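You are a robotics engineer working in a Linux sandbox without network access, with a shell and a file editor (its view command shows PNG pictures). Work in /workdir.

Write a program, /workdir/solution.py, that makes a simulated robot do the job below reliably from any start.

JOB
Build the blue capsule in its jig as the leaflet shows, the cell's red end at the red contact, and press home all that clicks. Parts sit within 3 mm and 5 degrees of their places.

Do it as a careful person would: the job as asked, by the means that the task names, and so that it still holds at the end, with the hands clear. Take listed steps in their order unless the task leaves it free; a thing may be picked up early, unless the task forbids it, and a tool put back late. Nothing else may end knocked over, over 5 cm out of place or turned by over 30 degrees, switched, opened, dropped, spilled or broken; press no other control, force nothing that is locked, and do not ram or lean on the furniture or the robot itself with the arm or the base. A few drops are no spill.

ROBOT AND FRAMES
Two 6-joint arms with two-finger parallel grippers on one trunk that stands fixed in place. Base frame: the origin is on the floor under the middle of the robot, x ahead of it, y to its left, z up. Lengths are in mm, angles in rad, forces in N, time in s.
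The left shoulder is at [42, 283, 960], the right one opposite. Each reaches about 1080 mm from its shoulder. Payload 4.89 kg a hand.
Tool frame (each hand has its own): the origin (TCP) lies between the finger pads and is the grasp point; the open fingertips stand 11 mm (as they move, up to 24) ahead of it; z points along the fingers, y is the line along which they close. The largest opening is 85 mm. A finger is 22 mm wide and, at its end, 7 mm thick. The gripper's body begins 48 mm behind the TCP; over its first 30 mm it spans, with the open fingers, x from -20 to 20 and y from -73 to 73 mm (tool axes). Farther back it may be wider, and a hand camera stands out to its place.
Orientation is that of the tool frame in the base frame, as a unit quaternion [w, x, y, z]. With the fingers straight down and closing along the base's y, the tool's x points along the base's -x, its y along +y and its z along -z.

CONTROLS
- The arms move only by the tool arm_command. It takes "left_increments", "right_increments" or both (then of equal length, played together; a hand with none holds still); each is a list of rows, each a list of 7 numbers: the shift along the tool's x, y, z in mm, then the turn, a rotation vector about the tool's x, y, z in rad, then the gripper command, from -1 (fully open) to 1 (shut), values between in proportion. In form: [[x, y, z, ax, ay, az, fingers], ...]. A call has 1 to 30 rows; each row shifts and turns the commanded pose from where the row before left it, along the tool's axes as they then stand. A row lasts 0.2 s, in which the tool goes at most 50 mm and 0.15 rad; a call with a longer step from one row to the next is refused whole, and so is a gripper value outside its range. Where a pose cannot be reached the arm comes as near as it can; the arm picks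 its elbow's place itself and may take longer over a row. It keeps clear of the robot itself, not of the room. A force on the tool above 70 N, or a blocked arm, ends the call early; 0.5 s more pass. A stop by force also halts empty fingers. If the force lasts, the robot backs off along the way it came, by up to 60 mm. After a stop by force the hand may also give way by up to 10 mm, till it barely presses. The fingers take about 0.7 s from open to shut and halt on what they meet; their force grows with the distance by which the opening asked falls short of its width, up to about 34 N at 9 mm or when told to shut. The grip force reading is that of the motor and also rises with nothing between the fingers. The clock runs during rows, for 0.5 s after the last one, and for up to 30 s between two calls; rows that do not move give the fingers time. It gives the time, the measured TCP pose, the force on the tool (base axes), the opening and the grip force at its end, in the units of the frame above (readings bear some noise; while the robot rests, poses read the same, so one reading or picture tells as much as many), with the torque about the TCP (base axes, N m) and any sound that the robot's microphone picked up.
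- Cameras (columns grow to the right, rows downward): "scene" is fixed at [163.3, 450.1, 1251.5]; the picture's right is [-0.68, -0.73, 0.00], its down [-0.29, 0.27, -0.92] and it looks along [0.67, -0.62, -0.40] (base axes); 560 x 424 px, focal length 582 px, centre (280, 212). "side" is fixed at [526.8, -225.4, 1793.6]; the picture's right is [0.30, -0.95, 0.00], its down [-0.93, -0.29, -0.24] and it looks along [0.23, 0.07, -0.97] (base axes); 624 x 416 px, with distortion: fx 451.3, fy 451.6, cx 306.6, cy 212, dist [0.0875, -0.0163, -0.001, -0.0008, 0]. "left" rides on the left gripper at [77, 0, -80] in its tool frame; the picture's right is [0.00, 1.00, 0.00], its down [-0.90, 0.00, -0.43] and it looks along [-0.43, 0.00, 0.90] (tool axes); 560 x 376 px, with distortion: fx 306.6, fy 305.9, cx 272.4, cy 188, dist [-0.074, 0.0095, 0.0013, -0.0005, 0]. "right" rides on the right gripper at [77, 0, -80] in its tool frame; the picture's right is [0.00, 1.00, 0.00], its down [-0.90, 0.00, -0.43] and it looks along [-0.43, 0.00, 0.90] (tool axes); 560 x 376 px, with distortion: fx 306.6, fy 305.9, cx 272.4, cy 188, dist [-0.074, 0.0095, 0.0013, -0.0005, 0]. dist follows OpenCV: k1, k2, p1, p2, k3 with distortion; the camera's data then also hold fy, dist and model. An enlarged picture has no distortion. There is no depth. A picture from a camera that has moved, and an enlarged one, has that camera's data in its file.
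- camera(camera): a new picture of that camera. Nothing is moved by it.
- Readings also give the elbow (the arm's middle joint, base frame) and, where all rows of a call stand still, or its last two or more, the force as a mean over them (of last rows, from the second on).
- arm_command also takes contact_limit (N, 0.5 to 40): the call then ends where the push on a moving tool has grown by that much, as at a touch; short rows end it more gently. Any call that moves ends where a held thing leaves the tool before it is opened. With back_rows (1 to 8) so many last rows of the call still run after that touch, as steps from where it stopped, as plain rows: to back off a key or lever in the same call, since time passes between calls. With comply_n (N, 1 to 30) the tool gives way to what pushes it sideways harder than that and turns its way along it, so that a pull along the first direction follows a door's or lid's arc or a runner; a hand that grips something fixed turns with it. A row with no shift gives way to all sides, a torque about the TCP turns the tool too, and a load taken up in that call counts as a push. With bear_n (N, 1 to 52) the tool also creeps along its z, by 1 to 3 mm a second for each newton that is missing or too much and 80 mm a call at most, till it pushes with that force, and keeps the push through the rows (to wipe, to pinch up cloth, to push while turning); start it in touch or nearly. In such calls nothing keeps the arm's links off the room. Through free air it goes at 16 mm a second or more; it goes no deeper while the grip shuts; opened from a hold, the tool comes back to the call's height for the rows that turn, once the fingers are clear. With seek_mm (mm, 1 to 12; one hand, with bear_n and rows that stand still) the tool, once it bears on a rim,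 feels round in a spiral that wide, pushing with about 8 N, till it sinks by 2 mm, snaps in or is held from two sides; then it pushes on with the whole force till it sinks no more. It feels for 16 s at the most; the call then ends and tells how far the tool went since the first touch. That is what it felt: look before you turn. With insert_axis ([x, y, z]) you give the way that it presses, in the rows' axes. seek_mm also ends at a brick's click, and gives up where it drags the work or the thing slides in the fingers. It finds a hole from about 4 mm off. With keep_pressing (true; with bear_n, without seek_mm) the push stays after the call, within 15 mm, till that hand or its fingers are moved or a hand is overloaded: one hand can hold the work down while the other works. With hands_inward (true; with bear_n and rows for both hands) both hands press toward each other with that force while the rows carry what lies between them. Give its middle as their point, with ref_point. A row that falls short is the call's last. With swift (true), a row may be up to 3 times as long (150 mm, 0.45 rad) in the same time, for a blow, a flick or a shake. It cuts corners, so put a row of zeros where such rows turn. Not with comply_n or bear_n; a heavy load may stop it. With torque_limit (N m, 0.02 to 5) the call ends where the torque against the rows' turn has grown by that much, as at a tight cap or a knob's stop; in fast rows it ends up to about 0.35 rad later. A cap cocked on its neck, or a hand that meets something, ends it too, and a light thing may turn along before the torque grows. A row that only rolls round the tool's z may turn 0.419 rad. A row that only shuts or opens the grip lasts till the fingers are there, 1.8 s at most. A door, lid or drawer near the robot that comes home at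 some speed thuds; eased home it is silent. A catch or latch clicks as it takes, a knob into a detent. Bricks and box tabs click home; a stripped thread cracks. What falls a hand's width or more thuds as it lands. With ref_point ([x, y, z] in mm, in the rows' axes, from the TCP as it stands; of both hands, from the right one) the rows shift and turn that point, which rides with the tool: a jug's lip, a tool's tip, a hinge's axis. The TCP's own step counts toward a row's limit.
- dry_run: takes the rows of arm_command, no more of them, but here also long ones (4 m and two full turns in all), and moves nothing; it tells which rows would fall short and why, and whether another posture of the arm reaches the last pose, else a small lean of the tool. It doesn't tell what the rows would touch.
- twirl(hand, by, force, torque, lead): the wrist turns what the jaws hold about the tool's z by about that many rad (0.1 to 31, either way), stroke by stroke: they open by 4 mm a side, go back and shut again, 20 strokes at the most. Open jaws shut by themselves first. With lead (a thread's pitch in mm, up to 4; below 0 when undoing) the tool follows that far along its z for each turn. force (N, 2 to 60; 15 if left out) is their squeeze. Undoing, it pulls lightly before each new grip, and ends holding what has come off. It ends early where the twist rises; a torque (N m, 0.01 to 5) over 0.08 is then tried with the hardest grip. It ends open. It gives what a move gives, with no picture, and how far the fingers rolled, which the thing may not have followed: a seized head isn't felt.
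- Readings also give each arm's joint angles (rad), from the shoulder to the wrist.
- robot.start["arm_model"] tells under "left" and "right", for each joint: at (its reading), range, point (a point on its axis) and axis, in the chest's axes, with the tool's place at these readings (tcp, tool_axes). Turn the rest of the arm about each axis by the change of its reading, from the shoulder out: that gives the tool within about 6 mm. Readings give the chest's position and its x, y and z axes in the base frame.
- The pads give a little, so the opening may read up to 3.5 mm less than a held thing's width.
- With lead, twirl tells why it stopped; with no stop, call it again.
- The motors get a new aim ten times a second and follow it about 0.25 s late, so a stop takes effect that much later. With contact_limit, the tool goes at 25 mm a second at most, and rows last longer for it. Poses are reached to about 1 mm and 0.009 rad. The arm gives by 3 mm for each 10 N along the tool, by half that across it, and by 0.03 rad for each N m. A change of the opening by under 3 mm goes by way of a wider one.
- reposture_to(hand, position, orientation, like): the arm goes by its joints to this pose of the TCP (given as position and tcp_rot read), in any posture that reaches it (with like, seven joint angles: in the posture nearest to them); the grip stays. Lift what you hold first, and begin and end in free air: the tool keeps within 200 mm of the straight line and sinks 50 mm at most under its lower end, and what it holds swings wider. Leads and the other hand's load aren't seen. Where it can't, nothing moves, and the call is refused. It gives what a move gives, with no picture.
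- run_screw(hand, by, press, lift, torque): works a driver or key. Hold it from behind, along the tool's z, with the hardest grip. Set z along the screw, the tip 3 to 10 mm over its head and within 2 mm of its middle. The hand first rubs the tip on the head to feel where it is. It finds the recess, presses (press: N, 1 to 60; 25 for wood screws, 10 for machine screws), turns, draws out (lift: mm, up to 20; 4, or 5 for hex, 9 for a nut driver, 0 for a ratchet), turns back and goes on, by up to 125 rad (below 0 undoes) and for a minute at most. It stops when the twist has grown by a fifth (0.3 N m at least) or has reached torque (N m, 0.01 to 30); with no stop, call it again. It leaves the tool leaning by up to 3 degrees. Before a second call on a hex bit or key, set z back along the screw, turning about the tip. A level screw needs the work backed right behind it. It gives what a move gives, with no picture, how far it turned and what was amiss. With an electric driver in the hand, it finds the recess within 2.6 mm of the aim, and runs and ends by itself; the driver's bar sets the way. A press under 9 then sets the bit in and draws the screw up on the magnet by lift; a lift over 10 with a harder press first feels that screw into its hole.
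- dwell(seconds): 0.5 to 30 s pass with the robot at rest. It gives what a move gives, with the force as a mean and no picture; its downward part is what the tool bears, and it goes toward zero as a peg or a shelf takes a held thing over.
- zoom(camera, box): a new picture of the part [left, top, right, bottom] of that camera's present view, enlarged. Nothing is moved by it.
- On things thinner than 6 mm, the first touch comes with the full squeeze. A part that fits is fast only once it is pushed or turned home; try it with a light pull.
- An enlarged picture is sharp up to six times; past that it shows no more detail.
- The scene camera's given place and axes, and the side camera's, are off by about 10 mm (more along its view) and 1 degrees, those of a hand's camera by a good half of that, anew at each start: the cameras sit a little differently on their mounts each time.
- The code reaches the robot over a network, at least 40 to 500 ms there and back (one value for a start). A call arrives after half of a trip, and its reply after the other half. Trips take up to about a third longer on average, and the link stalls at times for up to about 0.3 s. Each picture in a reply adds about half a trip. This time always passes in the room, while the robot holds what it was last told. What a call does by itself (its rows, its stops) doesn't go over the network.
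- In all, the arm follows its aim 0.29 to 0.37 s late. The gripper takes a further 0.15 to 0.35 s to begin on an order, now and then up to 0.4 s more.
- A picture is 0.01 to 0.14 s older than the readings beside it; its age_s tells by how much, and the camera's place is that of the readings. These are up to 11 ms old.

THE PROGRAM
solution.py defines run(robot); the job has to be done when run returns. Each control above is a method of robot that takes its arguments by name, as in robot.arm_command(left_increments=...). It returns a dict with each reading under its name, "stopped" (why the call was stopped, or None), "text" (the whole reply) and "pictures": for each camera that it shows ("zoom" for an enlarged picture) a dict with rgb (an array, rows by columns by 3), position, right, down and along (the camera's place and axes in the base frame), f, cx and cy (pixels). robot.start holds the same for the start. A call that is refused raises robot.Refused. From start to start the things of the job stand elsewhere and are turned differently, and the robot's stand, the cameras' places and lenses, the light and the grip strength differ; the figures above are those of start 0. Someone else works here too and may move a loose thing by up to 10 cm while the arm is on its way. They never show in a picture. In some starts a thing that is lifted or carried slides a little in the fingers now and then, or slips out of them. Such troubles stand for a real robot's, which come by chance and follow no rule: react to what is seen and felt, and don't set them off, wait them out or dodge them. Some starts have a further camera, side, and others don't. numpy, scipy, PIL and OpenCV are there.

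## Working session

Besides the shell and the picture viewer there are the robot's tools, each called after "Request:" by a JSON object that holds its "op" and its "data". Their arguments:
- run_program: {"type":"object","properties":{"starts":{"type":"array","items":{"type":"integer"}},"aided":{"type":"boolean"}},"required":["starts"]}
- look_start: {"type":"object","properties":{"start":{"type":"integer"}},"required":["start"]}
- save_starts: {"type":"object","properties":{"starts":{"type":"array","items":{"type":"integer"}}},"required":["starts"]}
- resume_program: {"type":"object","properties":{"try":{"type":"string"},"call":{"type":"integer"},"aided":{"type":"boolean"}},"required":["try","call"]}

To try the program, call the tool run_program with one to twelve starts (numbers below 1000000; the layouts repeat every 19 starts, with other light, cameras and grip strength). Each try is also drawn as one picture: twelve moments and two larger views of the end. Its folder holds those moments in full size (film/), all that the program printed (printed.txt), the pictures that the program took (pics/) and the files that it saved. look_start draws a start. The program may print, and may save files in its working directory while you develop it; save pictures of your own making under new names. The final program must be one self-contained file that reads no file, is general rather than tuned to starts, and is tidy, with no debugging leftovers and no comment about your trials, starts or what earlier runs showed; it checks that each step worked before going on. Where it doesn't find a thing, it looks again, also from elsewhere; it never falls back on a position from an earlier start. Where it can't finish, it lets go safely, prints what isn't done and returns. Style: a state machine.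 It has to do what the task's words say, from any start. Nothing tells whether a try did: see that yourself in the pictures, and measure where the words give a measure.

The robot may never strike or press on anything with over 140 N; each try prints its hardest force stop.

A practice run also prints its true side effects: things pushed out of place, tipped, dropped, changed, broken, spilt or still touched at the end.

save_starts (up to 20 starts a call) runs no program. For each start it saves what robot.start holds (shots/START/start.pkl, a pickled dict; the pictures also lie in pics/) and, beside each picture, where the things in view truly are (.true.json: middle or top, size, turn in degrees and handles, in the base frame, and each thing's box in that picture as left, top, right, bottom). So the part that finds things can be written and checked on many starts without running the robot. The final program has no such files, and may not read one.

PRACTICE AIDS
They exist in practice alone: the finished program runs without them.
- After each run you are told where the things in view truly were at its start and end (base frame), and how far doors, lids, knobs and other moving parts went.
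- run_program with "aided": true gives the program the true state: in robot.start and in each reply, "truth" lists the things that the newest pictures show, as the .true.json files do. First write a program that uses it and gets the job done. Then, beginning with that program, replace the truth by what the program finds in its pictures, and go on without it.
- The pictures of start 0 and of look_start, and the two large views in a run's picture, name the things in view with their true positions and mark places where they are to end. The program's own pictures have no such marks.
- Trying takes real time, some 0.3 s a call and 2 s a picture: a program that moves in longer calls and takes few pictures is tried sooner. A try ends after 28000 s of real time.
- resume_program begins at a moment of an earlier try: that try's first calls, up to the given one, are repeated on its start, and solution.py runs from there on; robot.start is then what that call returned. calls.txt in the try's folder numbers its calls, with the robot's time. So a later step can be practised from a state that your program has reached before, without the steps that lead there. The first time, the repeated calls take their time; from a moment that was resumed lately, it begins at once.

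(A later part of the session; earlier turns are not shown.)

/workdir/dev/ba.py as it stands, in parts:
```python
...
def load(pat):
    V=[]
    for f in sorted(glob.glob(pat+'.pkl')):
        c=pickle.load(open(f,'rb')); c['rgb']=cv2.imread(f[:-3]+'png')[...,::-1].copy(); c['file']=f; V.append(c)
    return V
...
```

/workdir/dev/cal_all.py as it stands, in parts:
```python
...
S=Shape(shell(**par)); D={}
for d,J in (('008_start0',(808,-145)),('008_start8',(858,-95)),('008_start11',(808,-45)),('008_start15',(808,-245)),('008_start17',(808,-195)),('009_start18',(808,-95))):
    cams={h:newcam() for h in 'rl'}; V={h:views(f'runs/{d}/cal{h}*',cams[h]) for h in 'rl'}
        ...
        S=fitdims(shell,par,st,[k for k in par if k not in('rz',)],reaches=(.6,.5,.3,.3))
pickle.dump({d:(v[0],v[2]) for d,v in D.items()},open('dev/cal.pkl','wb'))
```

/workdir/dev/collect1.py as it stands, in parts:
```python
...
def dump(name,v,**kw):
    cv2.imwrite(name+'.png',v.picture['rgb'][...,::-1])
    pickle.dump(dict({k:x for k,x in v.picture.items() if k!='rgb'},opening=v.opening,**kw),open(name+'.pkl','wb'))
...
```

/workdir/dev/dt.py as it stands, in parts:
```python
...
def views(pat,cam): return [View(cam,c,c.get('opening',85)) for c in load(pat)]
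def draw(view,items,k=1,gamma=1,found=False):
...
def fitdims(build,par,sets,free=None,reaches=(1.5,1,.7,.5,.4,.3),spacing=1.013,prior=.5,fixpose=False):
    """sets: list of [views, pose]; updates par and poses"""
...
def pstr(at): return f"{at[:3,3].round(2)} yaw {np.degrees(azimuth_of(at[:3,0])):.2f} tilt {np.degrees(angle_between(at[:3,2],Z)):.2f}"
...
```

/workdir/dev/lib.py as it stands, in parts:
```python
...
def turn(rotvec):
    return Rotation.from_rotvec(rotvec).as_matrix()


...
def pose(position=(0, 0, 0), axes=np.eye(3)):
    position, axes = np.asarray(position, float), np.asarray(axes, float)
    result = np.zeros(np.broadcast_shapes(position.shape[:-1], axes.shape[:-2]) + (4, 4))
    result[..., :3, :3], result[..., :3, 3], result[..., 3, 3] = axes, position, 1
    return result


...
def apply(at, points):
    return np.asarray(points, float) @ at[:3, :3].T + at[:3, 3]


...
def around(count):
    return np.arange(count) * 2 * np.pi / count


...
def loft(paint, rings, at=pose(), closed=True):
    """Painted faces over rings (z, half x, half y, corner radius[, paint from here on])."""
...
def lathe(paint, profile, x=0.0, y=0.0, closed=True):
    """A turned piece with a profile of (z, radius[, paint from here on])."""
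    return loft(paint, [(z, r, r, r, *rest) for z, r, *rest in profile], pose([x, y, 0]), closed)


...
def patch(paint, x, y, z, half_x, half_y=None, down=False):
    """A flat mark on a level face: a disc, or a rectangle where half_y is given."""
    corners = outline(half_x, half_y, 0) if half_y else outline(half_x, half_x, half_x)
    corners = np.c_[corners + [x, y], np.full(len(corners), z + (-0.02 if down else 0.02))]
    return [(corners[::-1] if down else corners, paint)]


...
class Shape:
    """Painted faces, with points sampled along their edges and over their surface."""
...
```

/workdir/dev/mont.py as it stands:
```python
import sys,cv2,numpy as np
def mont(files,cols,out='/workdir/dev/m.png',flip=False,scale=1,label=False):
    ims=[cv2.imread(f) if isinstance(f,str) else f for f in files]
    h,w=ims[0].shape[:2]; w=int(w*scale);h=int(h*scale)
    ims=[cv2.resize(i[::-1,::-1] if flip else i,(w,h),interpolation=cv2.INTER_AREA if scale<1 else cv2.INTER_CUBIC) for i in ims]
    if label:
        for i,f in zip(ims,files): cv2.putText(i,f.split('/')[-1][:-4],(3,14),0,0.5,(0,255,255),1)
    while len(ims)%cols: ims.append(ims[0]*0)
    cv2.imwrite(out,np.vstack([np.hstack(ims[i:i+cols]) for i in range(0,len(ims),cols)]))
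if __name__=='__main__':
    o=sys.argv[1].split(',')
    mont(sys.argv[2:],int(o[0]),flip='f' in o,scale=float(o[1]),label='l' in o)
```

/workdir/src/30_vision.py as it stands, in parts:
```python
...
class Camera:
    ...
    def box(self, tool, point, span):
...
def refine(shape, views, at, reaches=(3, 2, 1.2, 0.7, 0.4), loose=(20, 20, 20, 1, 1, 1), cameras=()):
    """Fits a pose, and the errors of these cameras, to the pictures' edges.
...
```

View /workdir/dev/m.png

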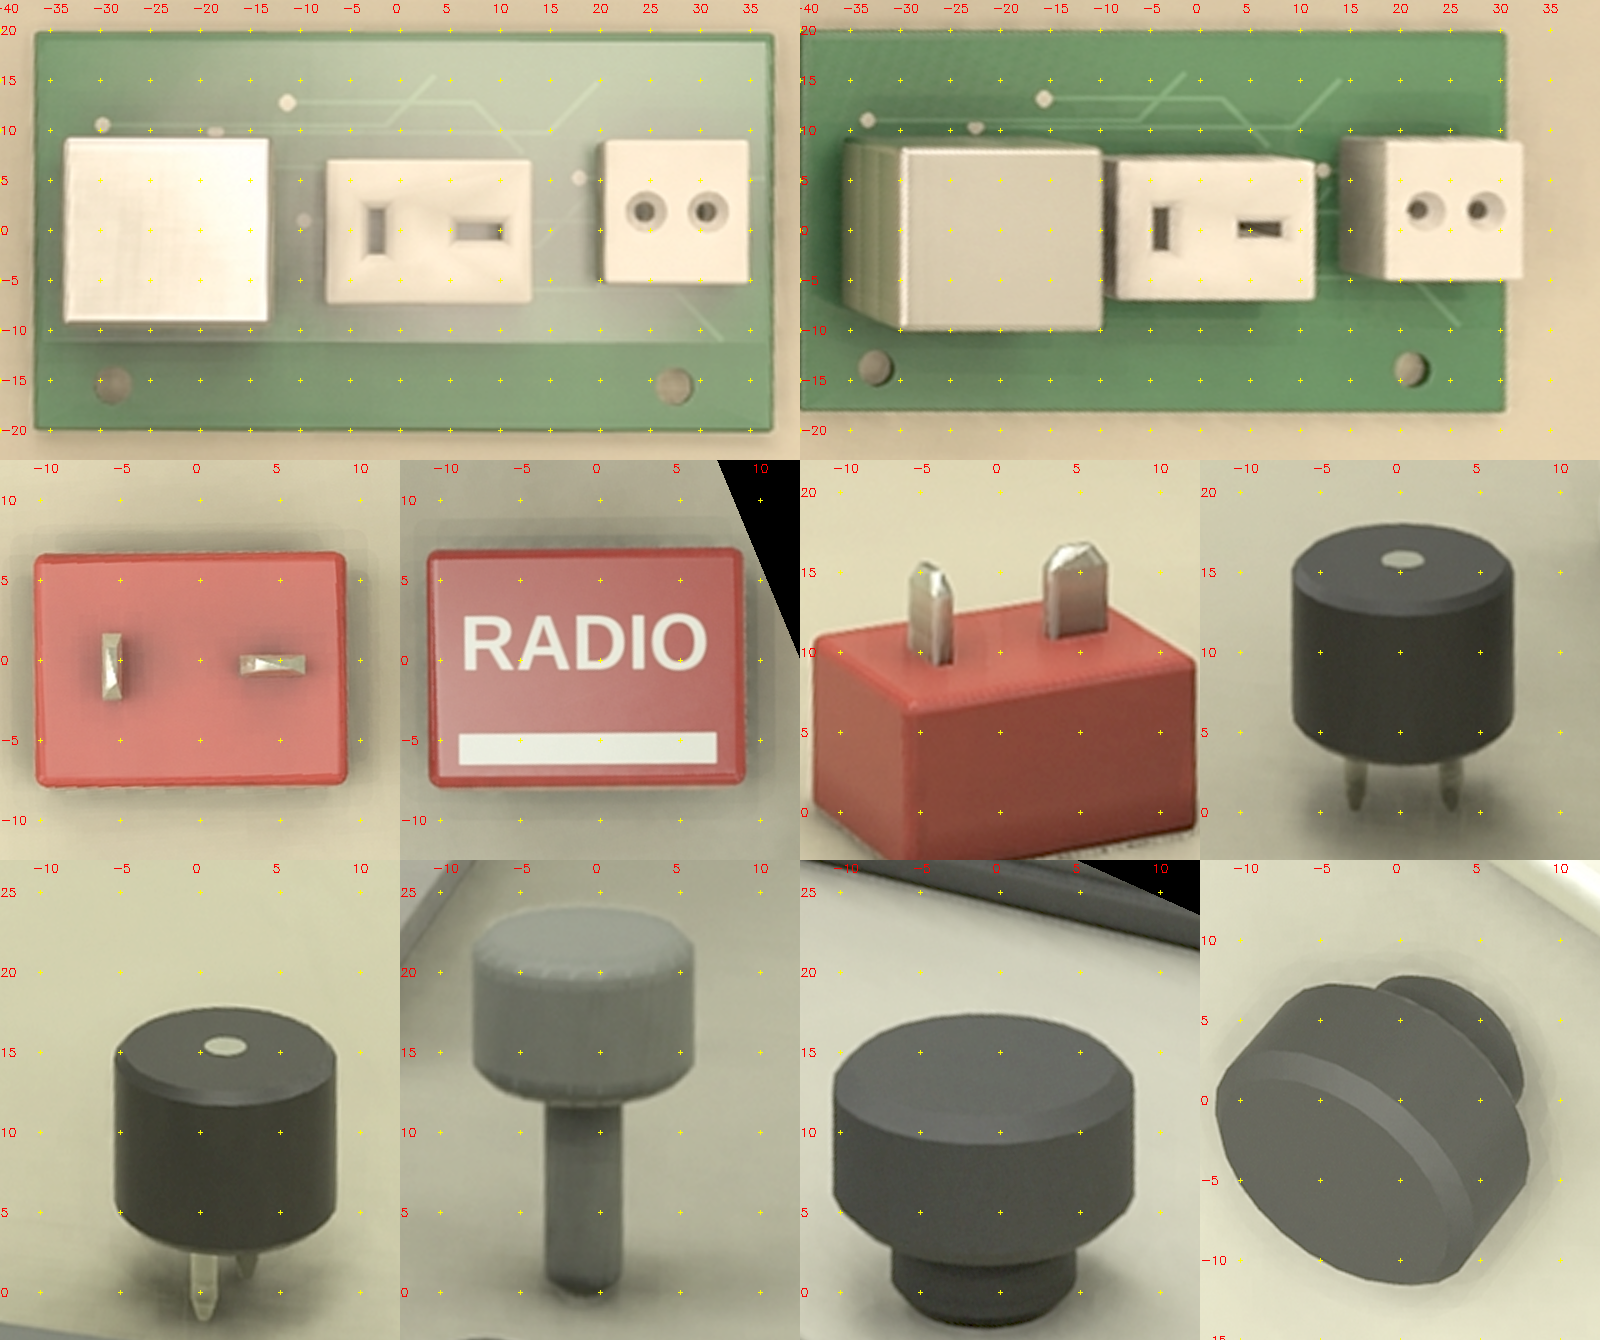

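```bash
cd /workdir; cat > dev/fit_parts.py <<'E'
from dt import *
C=pickle.load(open('dev/cal.pkl','rb'))
def buffer(r,h,c,bo,bi,bd): return lathe('black',[(h/2,bi),(bd,bi),(0,bo),(0,r-c),(c,r),(h-c,r),(h,r-c),(h,bo),(h-bd,bi),(h/2,bi)],closed=False)
def sensor(r,h,c,cz,cb,d,dz): return lathe('brass',[(0,r-cb),(cb,r),(h-cz,r),(h,r-c)])+patch('black',0,0,h+dz,d)
def cart(r,h,c,cb,a,b): return lathe('white',[(0,r-cb),(cb,r),(a,r,'orange'),(b,r,'white'),(h-c,r),(h,r-c)])
def cell(r,h,c,a,d): return lathe('green',[(0,r-c),(c,r),(a,r,'red'),(h-c,r,'green'),(h,r-c)])+patch('steel',0,0,h,d)
def beeper(r,h,a,c,d,l,lx): return lathe('black',[(a,r-.3),(a+.3,r),(h-c,r),(h,r-c)])+patch('steel',0,0,h,d)+sum([lathe('steel',[(0,.3),(1.5,l),(a,l)],s*lx) for s in(-1,1)],[])
def pin(r,h,a,c,cb,s,t): return lathe('grey',[(0,s-t),(t,s),(a,s),(a,r-cb),(a+cb,r),(h-c,r),(h,r-c)])
def bung(r,h,a,c,cb,s,t,tz): return lathe('black',[(0,s-t),(tz,s),(a,s),(a,r-cb),(a+cb,r),(h-c,r),(h,r-c)])
def radio(hx,hy,a,h,bx,by,bw,bl,lw,lt):
    F=loft('red',[(a,hx-.3,hy-.3,0),(a+.3,hx,hy,0),(h-.3,hx,hy,0),(h,hx-.3,hy-.3,0)]) if 0 else box('red',0,0,hx,hy,a,h)
    return F+patch('white',0,by,h,bx,bw)+loft('steel',[(0,lw-1.3,.2,0),(1.4,lw,lt,0),(a,lw,lt,0)],pose([bl,0,0]))+loft('steel',[(0,.2,lw-1.3,0),(1.4,lt,lw,0),(a,lt,lw,0)],pose([-bl,0,0]))
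def board(hx,hy,t,h1,h2,hyy,hr,cx,chx,chy,cz,rx,rhx,rhy,rz,bx,by,bh,bz):
    return box('green',0,0,hx,hy,0,t)+patch('any',h1,hyy,t,hr)+patch('any',h2,hyy,t,hr)+box('steel',cx,0,chx,chy,t,cz)+box('white',rx,0,rhx,rhy,t,rz)+box('white',bx,by,bh,bh,t,bz)
def upper(hx,hy,cr,h,f,px,pr,br,bx):
    R=[(0,hx,hy,cr)]+[(h-f+f*np.sin(a),*(np.array([hx,hy,cr])-f*(1-np.cos(a)))) for a in np.linspace(0,np.pi/2,5)]
    return loft('blue',R)+patch('any',px,0,h,pr)+patch('any',-px,0,h,pr)+patch('any',bx,0,h,br)
M={'rubber_buffer':(buffer,dict(r=11.5,h=36,c=.5,bo=7.4,bi=5.9,bd=1.5)),
'brass_sensor':(sensor,dict(r=11,h=34,c=1.2,cz=1.2,cb=1.2,d=6.8,dz=.05)),
'drying_cartridge':(cart,dict(r=7,h=36,c=1,cb=1,a=11,b=23)),
'green_cell':(cell,dict(r=9.1,h=65,c=.6,a=54,d=4)),
'beeper_module':(beeper,dict(r=7,h=15.8,a=6,c=.6,d=1.3,l=.8,lx=3)),
'push_pin':(pin,dict(r=7,h=22,a=13.5,c=1,cb=.6,s=2.4,t=1)),
'rubber_bung':(bung,dict(r=9.4,h=14.3,a=6.2,c=1,cb=.3,s=5.9,t=1,tz=1.5)),
'radio_module':(radio,dict(hx=9.9,hy=7.4,a=6,h=16.4,bx=8,by=-5,bw=1,bl=5,lw=2,lt=.6)),
'logger_board':(board,dict(hx=37,hy=20,t=1.6,h1=-29,h2=27.1,hyy=-15.45,hr=1.9,cx=-23,chx=9.7,chy=8.8,cz=13.6,rx=2,rhx=10,rhy=7,rz=9.6,bx=26,by=2,bh=7,bz=9.6)),
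'upper_shell':(upper,dict(hx=100,hy=28.75,cr=23.75,h=26,f=8,px=74.2,pr=3.5,br=7,bx=0))}
out={}; ims=[]
for name in (sys.argv[1:] or M):
    build,par=M[name]; S=Shape(build(**par),1); sets=[]
    for f in sorted(glob.glob(f'runs/00[89]*/{name}_??_00.pkl')):
        d=f.split('/')[1]
        if d not in C: continue
        V=views(f[:-6]+'??',C[d][0][f[-9]]); t=V[0].picture['truth']; yaw=np.radians(t['yaw']); tl=np.radians(t['tilt'])
        if name=='green_cell': Rs=[turn(Z*yaw)@turn(Y*np.pi/2)]
        elif tl==0: Rs=[turn(Z*yaw)]
        elif name=='radio_module': Rs=[turn(Z*yaw)@turn(X*tl*s) for s in(-1,1)]
        else: Rs=[turn(Z*a)@turn(X*tl) for a in around(16 if tl<3 else 1)]
        off=C[d][1][f[-9]][:3,3]; off=(off-[8,5,48]+25)%50-25
        r=[refine(S,V[:5] if len(Rs)>2 else V,pose(t['centre']+off-R@S.middle,R),(3,2,1.5,1,.7) if tl else (1.5,1,.7,.5)) for R in Rs]
        at,s=max(r,key=lambda x:x[1]); 
        if s>.55 and not(d=='008_start15' and f[-9]=='l'): sets.append([V,at])
        else: print('drop',f,s)
    print(name,end=': '); S=fitdims(build,par,sets,reaches=(.7,.5,.4,.3,.3),spacing=.713)
    for V,at in sets: print('   ',V[0].picture['file'][9:16],pstr(at),'truth',V[0].picture['truth']['yaw'],V[0].picture['truth']['tilt'],'low %.2f'%apply(at,S.corners)[:,2].min())
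    out[name]=[([v.picture['file'] for v in V],at) for V,at in sets]
    ims.append(draw(sets[0][0][3],[(S,sets[0][1])],1,.7))
if len(sys.argv)==1: pickle.dump(out,open('dev/poses.pkl','wb'))
mont(ims,5,scale=.6)
E
time python3 dev/fit_parts.py
```

```text
drop runs/008_start15/rubber_buffer_l0_00.pkl 0.8078367672934194
rubber_buffer: support 0.98 med 0.035 r=11.49, h=36.08, c=0.37, bo=7.38, bi=5.90, bd=1.51
    start0/ [615.79 -26.8  739.78] yaw 18.73 tilt 0.05 truth 18.0 0 low 739.77
    start0/ [715.08  20.01 750.86] yaw 176.90 tilt 90.02 truth -3.0 90 low 739.34
    start15 [624.97 -99.28 739.71] yaw 152.42 tilt 0.04 truth 154.0 0 low 739.70
brass_sensor: support 0.97 med 0.045 r=10.94, h=34.00, c=0.98, cz=1.00, cb=1.01, d=7.05, dz=0.07
    start15 [ 710.99 -274.5   739.82] yaw -158.73 tilt 0.10 truth -164.0 0 low 739.80
    start17 [ 737.59 -190.3   751.11] yaw -85.43 tilt 89.96 truth 95.0 90 low 740.16
    start8/ [754.69 -57.57 740.17] yaw -5.05 tilt 0.20 truth -3.0 0 low 740.13
drying_cartridge: support 0.97 med 0.049 r=6.98, h=35.02, c=1.01, cb=0.05, a=10.96, b=23.07
    start11 [730.99  19.33 747.09] yaw -91.70 tilt 90.13 truth 88.0 90 low 740.01
    start15 [ 599.01 -179.44  740.88] yaw 113.20 tilt 0.04 truth 114.0 0 low 740.87
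green_cell: support 0.94 med 0.068 r=8.95, h=64.80, c=0.63, a=53.44, d=3.96
    start0/ [831.77  20.76 748.88] yaw -83.30 tilt 89.94 truth -173.0 0 low 739.92
    start17 [ 668.5  -104.16  748.95] yaw 105.81 tilt 89.91 truth 17.0 0 low 739.99
beeper_module: support 0.96 med 0.054 r=6.97, h=15.54, a=5.74, c=0.60, d=1.27, l=0.76, lx=3.00
    start11 [ 641.05 -252.52  740.07] yaw -18.75 tilt 0.05 truth -19.0 0 low 740.07
    start15 [ 725.04 -582.42  739.85] yaw 88.50 tilt 0.02 truth 81.0 0 low 739.85
    start8/ [745.76  -7.49 740.25] yaw -90.27 tilt 0.23 truth -88.0 0 low 740.24
push_pin: support 0.92 med 0.070 r=6.96, h=22.11, a=13.53, c=0.96, cb=0.55, s=2.46, t=0.78
    start11 [903.84  17.94 740.45] yaw -109.91 tilt 0.23 truth -107.0 0 low 740.44
    start11 [612.33  -2.69 740.47] yaw -143.92 tilt 0.10 truth -143.0 0 low 740.47
    start17 [ 677.42 -206.34  762.21] yaw -5.34 tilt 179.96 truth -20.0 180 low 740.10
    start17 [ 892.91 -310.79  740.44] yaw -65.34 tilt 0.14 truth -60.0 0 low 740.44
rubber_bung: support 0.95 med 0.039 r=9.47, h=14.57, a=5.57, c=1.21, cb=1.17, s=5.85, t=1.09, tz=1.22
    start15 [ 741.45 -214.55  744.2 ] yaw -87.41 tilt 56.94 truth -56.0 57 low 739.93
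    start17 [ 605.27 -476.29  740.04] yaw -123.73 tilt 0.02 truth -122.0 0 low 740.04
    start8/ [ 711.5  -461.53  740.34] yaw 173.90 tilt 0.10 truth 171.0 0 low 740.33
radio_module: support 0.92 med 0.085 hx=9.80, hy=7.30, a=5.88, h=16.43, bx=8.02, by=-5.21, bw=0.93, bl=5.01, lw=2.00, lt=0.58
    start11 [842.51  93.92 747.25] yaw 143.73 tilt 89.63 truth 144.0 90 low 739.97
    start17 [870.36 -48.43 740.11] yaw -76.64 tilt 0.67 truth -77.0 0 low 740.10
    start8/ [920.33 285.07 756.21] yaw -72.59 tilt 179.89 truth -73.0 180 low 739.75
logger_board: support 0.86 med 0.118 hx=37.03, hy=20.01, t=1.50, h1=-29.10, h2=27.04, hyy=-15.45, hr=1.86, cx=-23.06, chx=9.65, chy=8.70, cz=13.72, rx=1.98, rhx=9.84, rhy=6.75, rz=8.00, bx=26.03, by=1.98, bh=6.82, bz=7.83
    start0/ [ 913.49 -191.5   739.87] yaw -28.92 tilt 0.10 truth -29.0 0 low 739.83
    start8/ [ 713.48 -144.98  740.24] yaw 35.89 tilt 0.19 truth 36.0 0 low 740.17
drop runs/008_start11/upper_shell_r2_00.pkl 0.5418508147779207
upper_shell: support 0.89 med 0.103 hx=99.85, hy=28.83, cr=23.84, h=25.75, f=10.26, px=74.01, pr=3.06, br=6.40, bx=0.31
    start18 [ 799.65 -492.48  739.53] yaw -178.92 tilt 0.58 truth -179.0 0 low 739.18
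real	0m24.576s
user	0m25.194s
sys	0m0.423s
```

```bash
cd /workdir && ls && ls dev src runs && cat dev/build.sh
```

```text
__pycache__
dev
pics
runs
shots
solution.py
src
start0
dev:
ba.py
base.py
build.sh
cal.pkl
cal_all.py
collect1.py
dt.py
fit_parts.py
fit_shell.py
lib.py
m.png
m2.png
mont.py
ortho.py
poses.pkl
t1.py
truth.py

runs:
002_start0
004_start0
005_start0
006_start0
006_start2
006_start4
007_start0
008_start0
008_start11
008_start15
008_start17
008_start18
008_start8
009_start18

src:
10_geometry.py
20_shapes.py
30_vision.py
40_arm.py
cd /workdir; python3 - "$@" <<'P'
import glob,sys
fs=sorted(glob.glob('src/*.py'))
txt='\n\n\n'.join(open(f).read().strip('\n') for f in fs)+'\n'
open('dev/lib.py','w').write(txt)
open('solution.py','w').write(txt+''.join('\n\n'+open(f).read() for f in sys.argv[1:]))
P
python3 -m py_compile solution.py
```

```bash
cd /workdir && cat src/10_geometry.py src/20_shapes.py
```

```text
"""Builds the blue capsule in its jig, step by step as the leaflet shows.

Every thing is known by a small solid model, which is fitted to the edges and colours in
the pictures of the hand cameras. Lengths are in mm, poses are 4 x 4 matrices.
"""
import itertools

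import cv2
import numpy as np
from scipy import ndimage
from scipy.spatial import cKDTree
from scipy.spatial.transform import Rotation

# ---------------------------------------------------------------------------- geometry

X, Y, Z = np.eye(3)


def unit(v):
    v = np.asarray(v, float)
    return v / np.maximum(np.linalg.norm(v, axis=-1, keepdims=True), 1e-9)


def length(v):
    return np.linalg.norm(v, axis=-1)


def dot(a, b):
    return np.einsum("...i,...i->...", a, b)


def wrap(angle):
    return (angle + np.pi) % (2 * np.pi) - np.pi


def turn(rotvec):
    return Rotation.from_rotvec(rotvec).as_matrix()


def rotvec(matrix):
    return Rotation.from_matrix(matrix).as_rotvec()


def pose(position=(0, 0, 0), axes=np.eye(3)):
    position, axes = np.asarray(position, float), np.asarray(axes, float)
    result = np.zeros(np.broadcast_shapes(position.shape[:-1], axes.shape[:-2]) + (4, 4))
    result[..., :3, :3], result[..., :3, 3], result[..., 3, 3] = axes, position, 1
    return result


def spin(rotation_vector):
    return pose(axes=turn(rotation_vector))


def inverse(at):
    return np.linalg.inv(at)


def apply(at, points):
    return np.asarray(points, float) @ at[:3, :3].T + at[:3, 3]


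def shifted(at, shift):
    return pose(at[..., :3, 3] + shift, at[..., :3, :3])


def angle_between(a, b):
    return np.arccos(np.clip(dot(unit(a), unit(b)), -1, 1))


def swing(a, b):
    """The shortest turn that takes direction a to direction b."""
    axis = np.cross(a, b)
    if length(axis) < 1e-6:
        axis = np.cross(a, X if abs(unit(a)[0]) < 0.9 else Y)
    return turn(unit(axis) * angle_between(a, b))


def direction(azimuth, slant=np.pi / 2):
    """The unit vector at this azimuth and this angle from straight up."""
    azimuth, slant = np.broadcast_arrays(azimuth, slant)
    return np.stack([np.cos(azimuth) * np.sin(slant), np.sin(azimuth) * np.sin(slant),
                     np.cos(slant)], -1)


def azimuth_of(v):
    return np.arctan2(v[..., 1], v[..., 0])


def axes_from(y, z):
    """Axes with this z, and with y as near to the given one as can be."""
    y, z = np.broadcast_arrays(y, unit(z))
    x = unit(np.cross(y, z))
    return np.stack([x, np.cross(z, x), z], -1)


def grid(*values):
    """All combinations of the values, as one flat array for each."""
    return [column.ravel() for column in np.meshgrid(*values, indexing="ij")]


def around(count):
    return np.arange(count) * 2 * np.pi / count
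# ------------------------------------------------------------------------ solid models

# Colours against the table's: mean and spread of log brightness, log red/green, log blue/green.
PAINTS = {
    "any": ((0, 0, 0), (99, 99, 99)),
    "blue": ((0, 0, 0), (99, 99, 99)),
    "green": ((0, 0, 0), (99, 99, 99)),
    "red": ((0, 0, 0), (99, 99, 99)),
    "orange": ((0, 0, 0), (99, 99, 99)),
    "brass": ((0, 0, 0), (99, 99, 99)),
    "black": ((0, 0, 0), (99, 99, 99)),
    "grey": ((0, 0, 0), (99, 99, 99)),
    "slate": ((0, 0, 0), (99, 99, 99)),
    "white": ((0, 0, 0), (99, 99, 99)),
    "steel": ((0, 0, 0), (99, 99, 99)),
}
PAINT = {name: index for index, name in enumerate(PAINTS)}


def outline(half_x, half_y, radius):
    """The corners of a rounded rectangle, a circle or a rectangle, counterclockwise."""
    if half_x == half_y == radius:
        return direction(around(32))[:, :2] * radius * 1.003
    steps = np.linspace(0, np.pi / 2, 9) if radius else np.zeros(1)
    corners = np.array([[1, 1], [-1, 1], [-1, -1], [1, -1]]) * [half_x - radius, half_y - radius]
    return np.concatenate([corner + radius * direction(steps + index * np.pi / 2)[:, :2]
                           for index, corner in enumerate(corners)])


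def loft(paint, rings, at=pose(), closed=True):
    """Painted faces over rings (z, half x, half y, corner radius[, paint from here on])."""
    loops, faces = [], []
    for z, half_x, half_y, radius, *next_paint in rings:
        corners = outline(half_x, half_y, radius)
        loops.append(apply(at, np.c_[corners, np.full(len(corners), z)]))
        if len(loops) > 1:
            low, high = loops[-2:]
            faces += [(np.array([low[i - 1], low[i], high[i], high[i - 1]]), paint)
                      for i in range(len(low))]
        elif closed:
            faces.append((loops[0][::-1], paint))
        paint = next_paint[0] if next_paint else paint
    return faces + [(loops[-1], paint)] * closed


def lathe(paint, profile, x=0.0, y=0.0, closed=True):
    """A turned piece with a profile of (z, radius[, paint from here on])."""
    return loft(paint, [(z, r, r, r, *rest) for z, r, *rest in profile], pose([x, y, 0]), closed)


def box(paint, x, y, half_x, half_y, bottom, top):
    return loft(paint, [(z, half_x, half_y, 0) for z in (bottom, top)], pose([x, y, 0]))


def patch(paint, x, y, z, half_x, half_y=None, down=False):
    """A flat mark on a level face: a disc, or a rectangle where half_y is given."""
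    corners = outline(half_x, half_y, 0) if half_y else outline(half_x, half_x, half_x)
    corners = np.c_[corners + [x, y], np.full(len(corners), z + (-0.02 if down else 0.02))]
    return [(corners[::-1] if down else corners, paint)]


def hidden(points, triangles, slack=0.3):
    """Which points lie behind a triangle, as seen from the origin."""
    a, b, c = triangles.transpose(1, 0, 2)
    volume = dot(a, np.cross(b, c))
    facing = volume < -1e-3
    if not facing.any() or not len(points):
        return np.zeros(len(points), bool)
    a, b, c, volume = a[facing], b[facing], c[facing], volume[facing, None]
    u, v, w = (points @ (np.cross(p, q) / volume).T for p, q in ((b, c), (c, a), (a, b)))
    behind = u + v + w > 1 + slack / length(points)[:, None]
    return (behind & (u > 0) & (v > 0) & (w > 0)).any(1)


class Shape:
    """Painted faces, with points sampled along their edges and over their surface."""

    def __init__(self, faces, spacing=1.5):
        triangles, paints, sides = [], [], {}
        for corners, paint in faces:
            fan = [corners[[0, i, i + 1]] for i in range(1, len(corners) - 1)]
            triangles += fan
            paints += [PAINT[paint]] * len(fan)
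            normal = unit(np.cross(corners, np.roll(corners, -1, 0)).sum(0))
            for a, b in zip(corners, np.roll(corners, -1, 0)):
                sides[tuple(a), tuple(b)] = normal, PAINT[paint]
        self.triangles = np.array(triangles)
        self.corners = np.unique(self.triangles.reshape(-1, 3), axis=0)
        self.middle = (self.corners.min(0) + self.corners.max(0)) / 2
        self.radius = length(self.corners - self.middle).max()
        self.sample_edges(sides, spacing)
        self.sample_surface(np.array(paints), spacing)

    def sample_edges(self, sides, spacing):
        rows, done, travelled = [], set(), 0.0
        for (a, b), left in sides.items():
            if (b, a) in done:
                continue
            done.add((a, b))
            right = sides.get((b, a), (-left[0], PAINT["any"]))
            a, run = np.array(a), np.subtract(b, a)
            size, tangent = length(run), unit(run)
            count = int((travelled + size) / spacing) - int(travelled / spacing)
            travelled += size
            rows += [(a + run * (i + 0.5) / count, tangent, (left[0], right[0]), (left[1], right[1]))
                     for i in range(count)]
        self.edge_points, self.tangents, self.edge_normals, self.edge_paints = map(np.array, zip(*rows))
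        self.painted = self.edge_paints[:, 0] != self.edge_paints[:, 1]
        self.sharp = dot(self.edge_normals[:, 0], self.edge_normals[:, 1]) < 0.8

    def sample_surface(self, paints, spacing):
        random = np.random.default_rng(0)
        a, b, c = self.triangles.transpose(1, 0, 2)
        areas = length(np.cross(b - a, c - a)) / 2
        count = int(np.clip(1.5 * areas.sum() / spacing ** 2, 600, 9000))
        chosen = random.choice(len(areas), count, p=areas / areas.sum())
        self.points = np.einsum("nk,nki->ni", random.dirichlet(np.ones(3), count), self.triangles[chosen])
        self.normals = unit(np.cross(b - a, c - a))[chosen]
        self.paints = paints[chosen]

    def edges_from(self, eye, most):
        """The edge samples seen from this place, and which of their two faces show."""
        shown = dot(self.edge_normals, (eye - self.edge_points)[:, None]) > 0
        wanted = (shown[:, 0] != shown[:, 1]) | (shown[:, 0] & (self.sharp | self.painted))
        index = thinned(np.flatnonzero(wanted), 2 * most)
        lifted = self.edge_points[index] + 0.03 * self.edge_normals[index].sum(1)
        index = thinned(index[~hidden(lifted - eye, self.triangles - eye)], most)
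        return index, shown[index]


def thinned(items, most):
    return items[np.linspace(0, len(items) - 1, most).astype(int)] if len(items) > most else items
```

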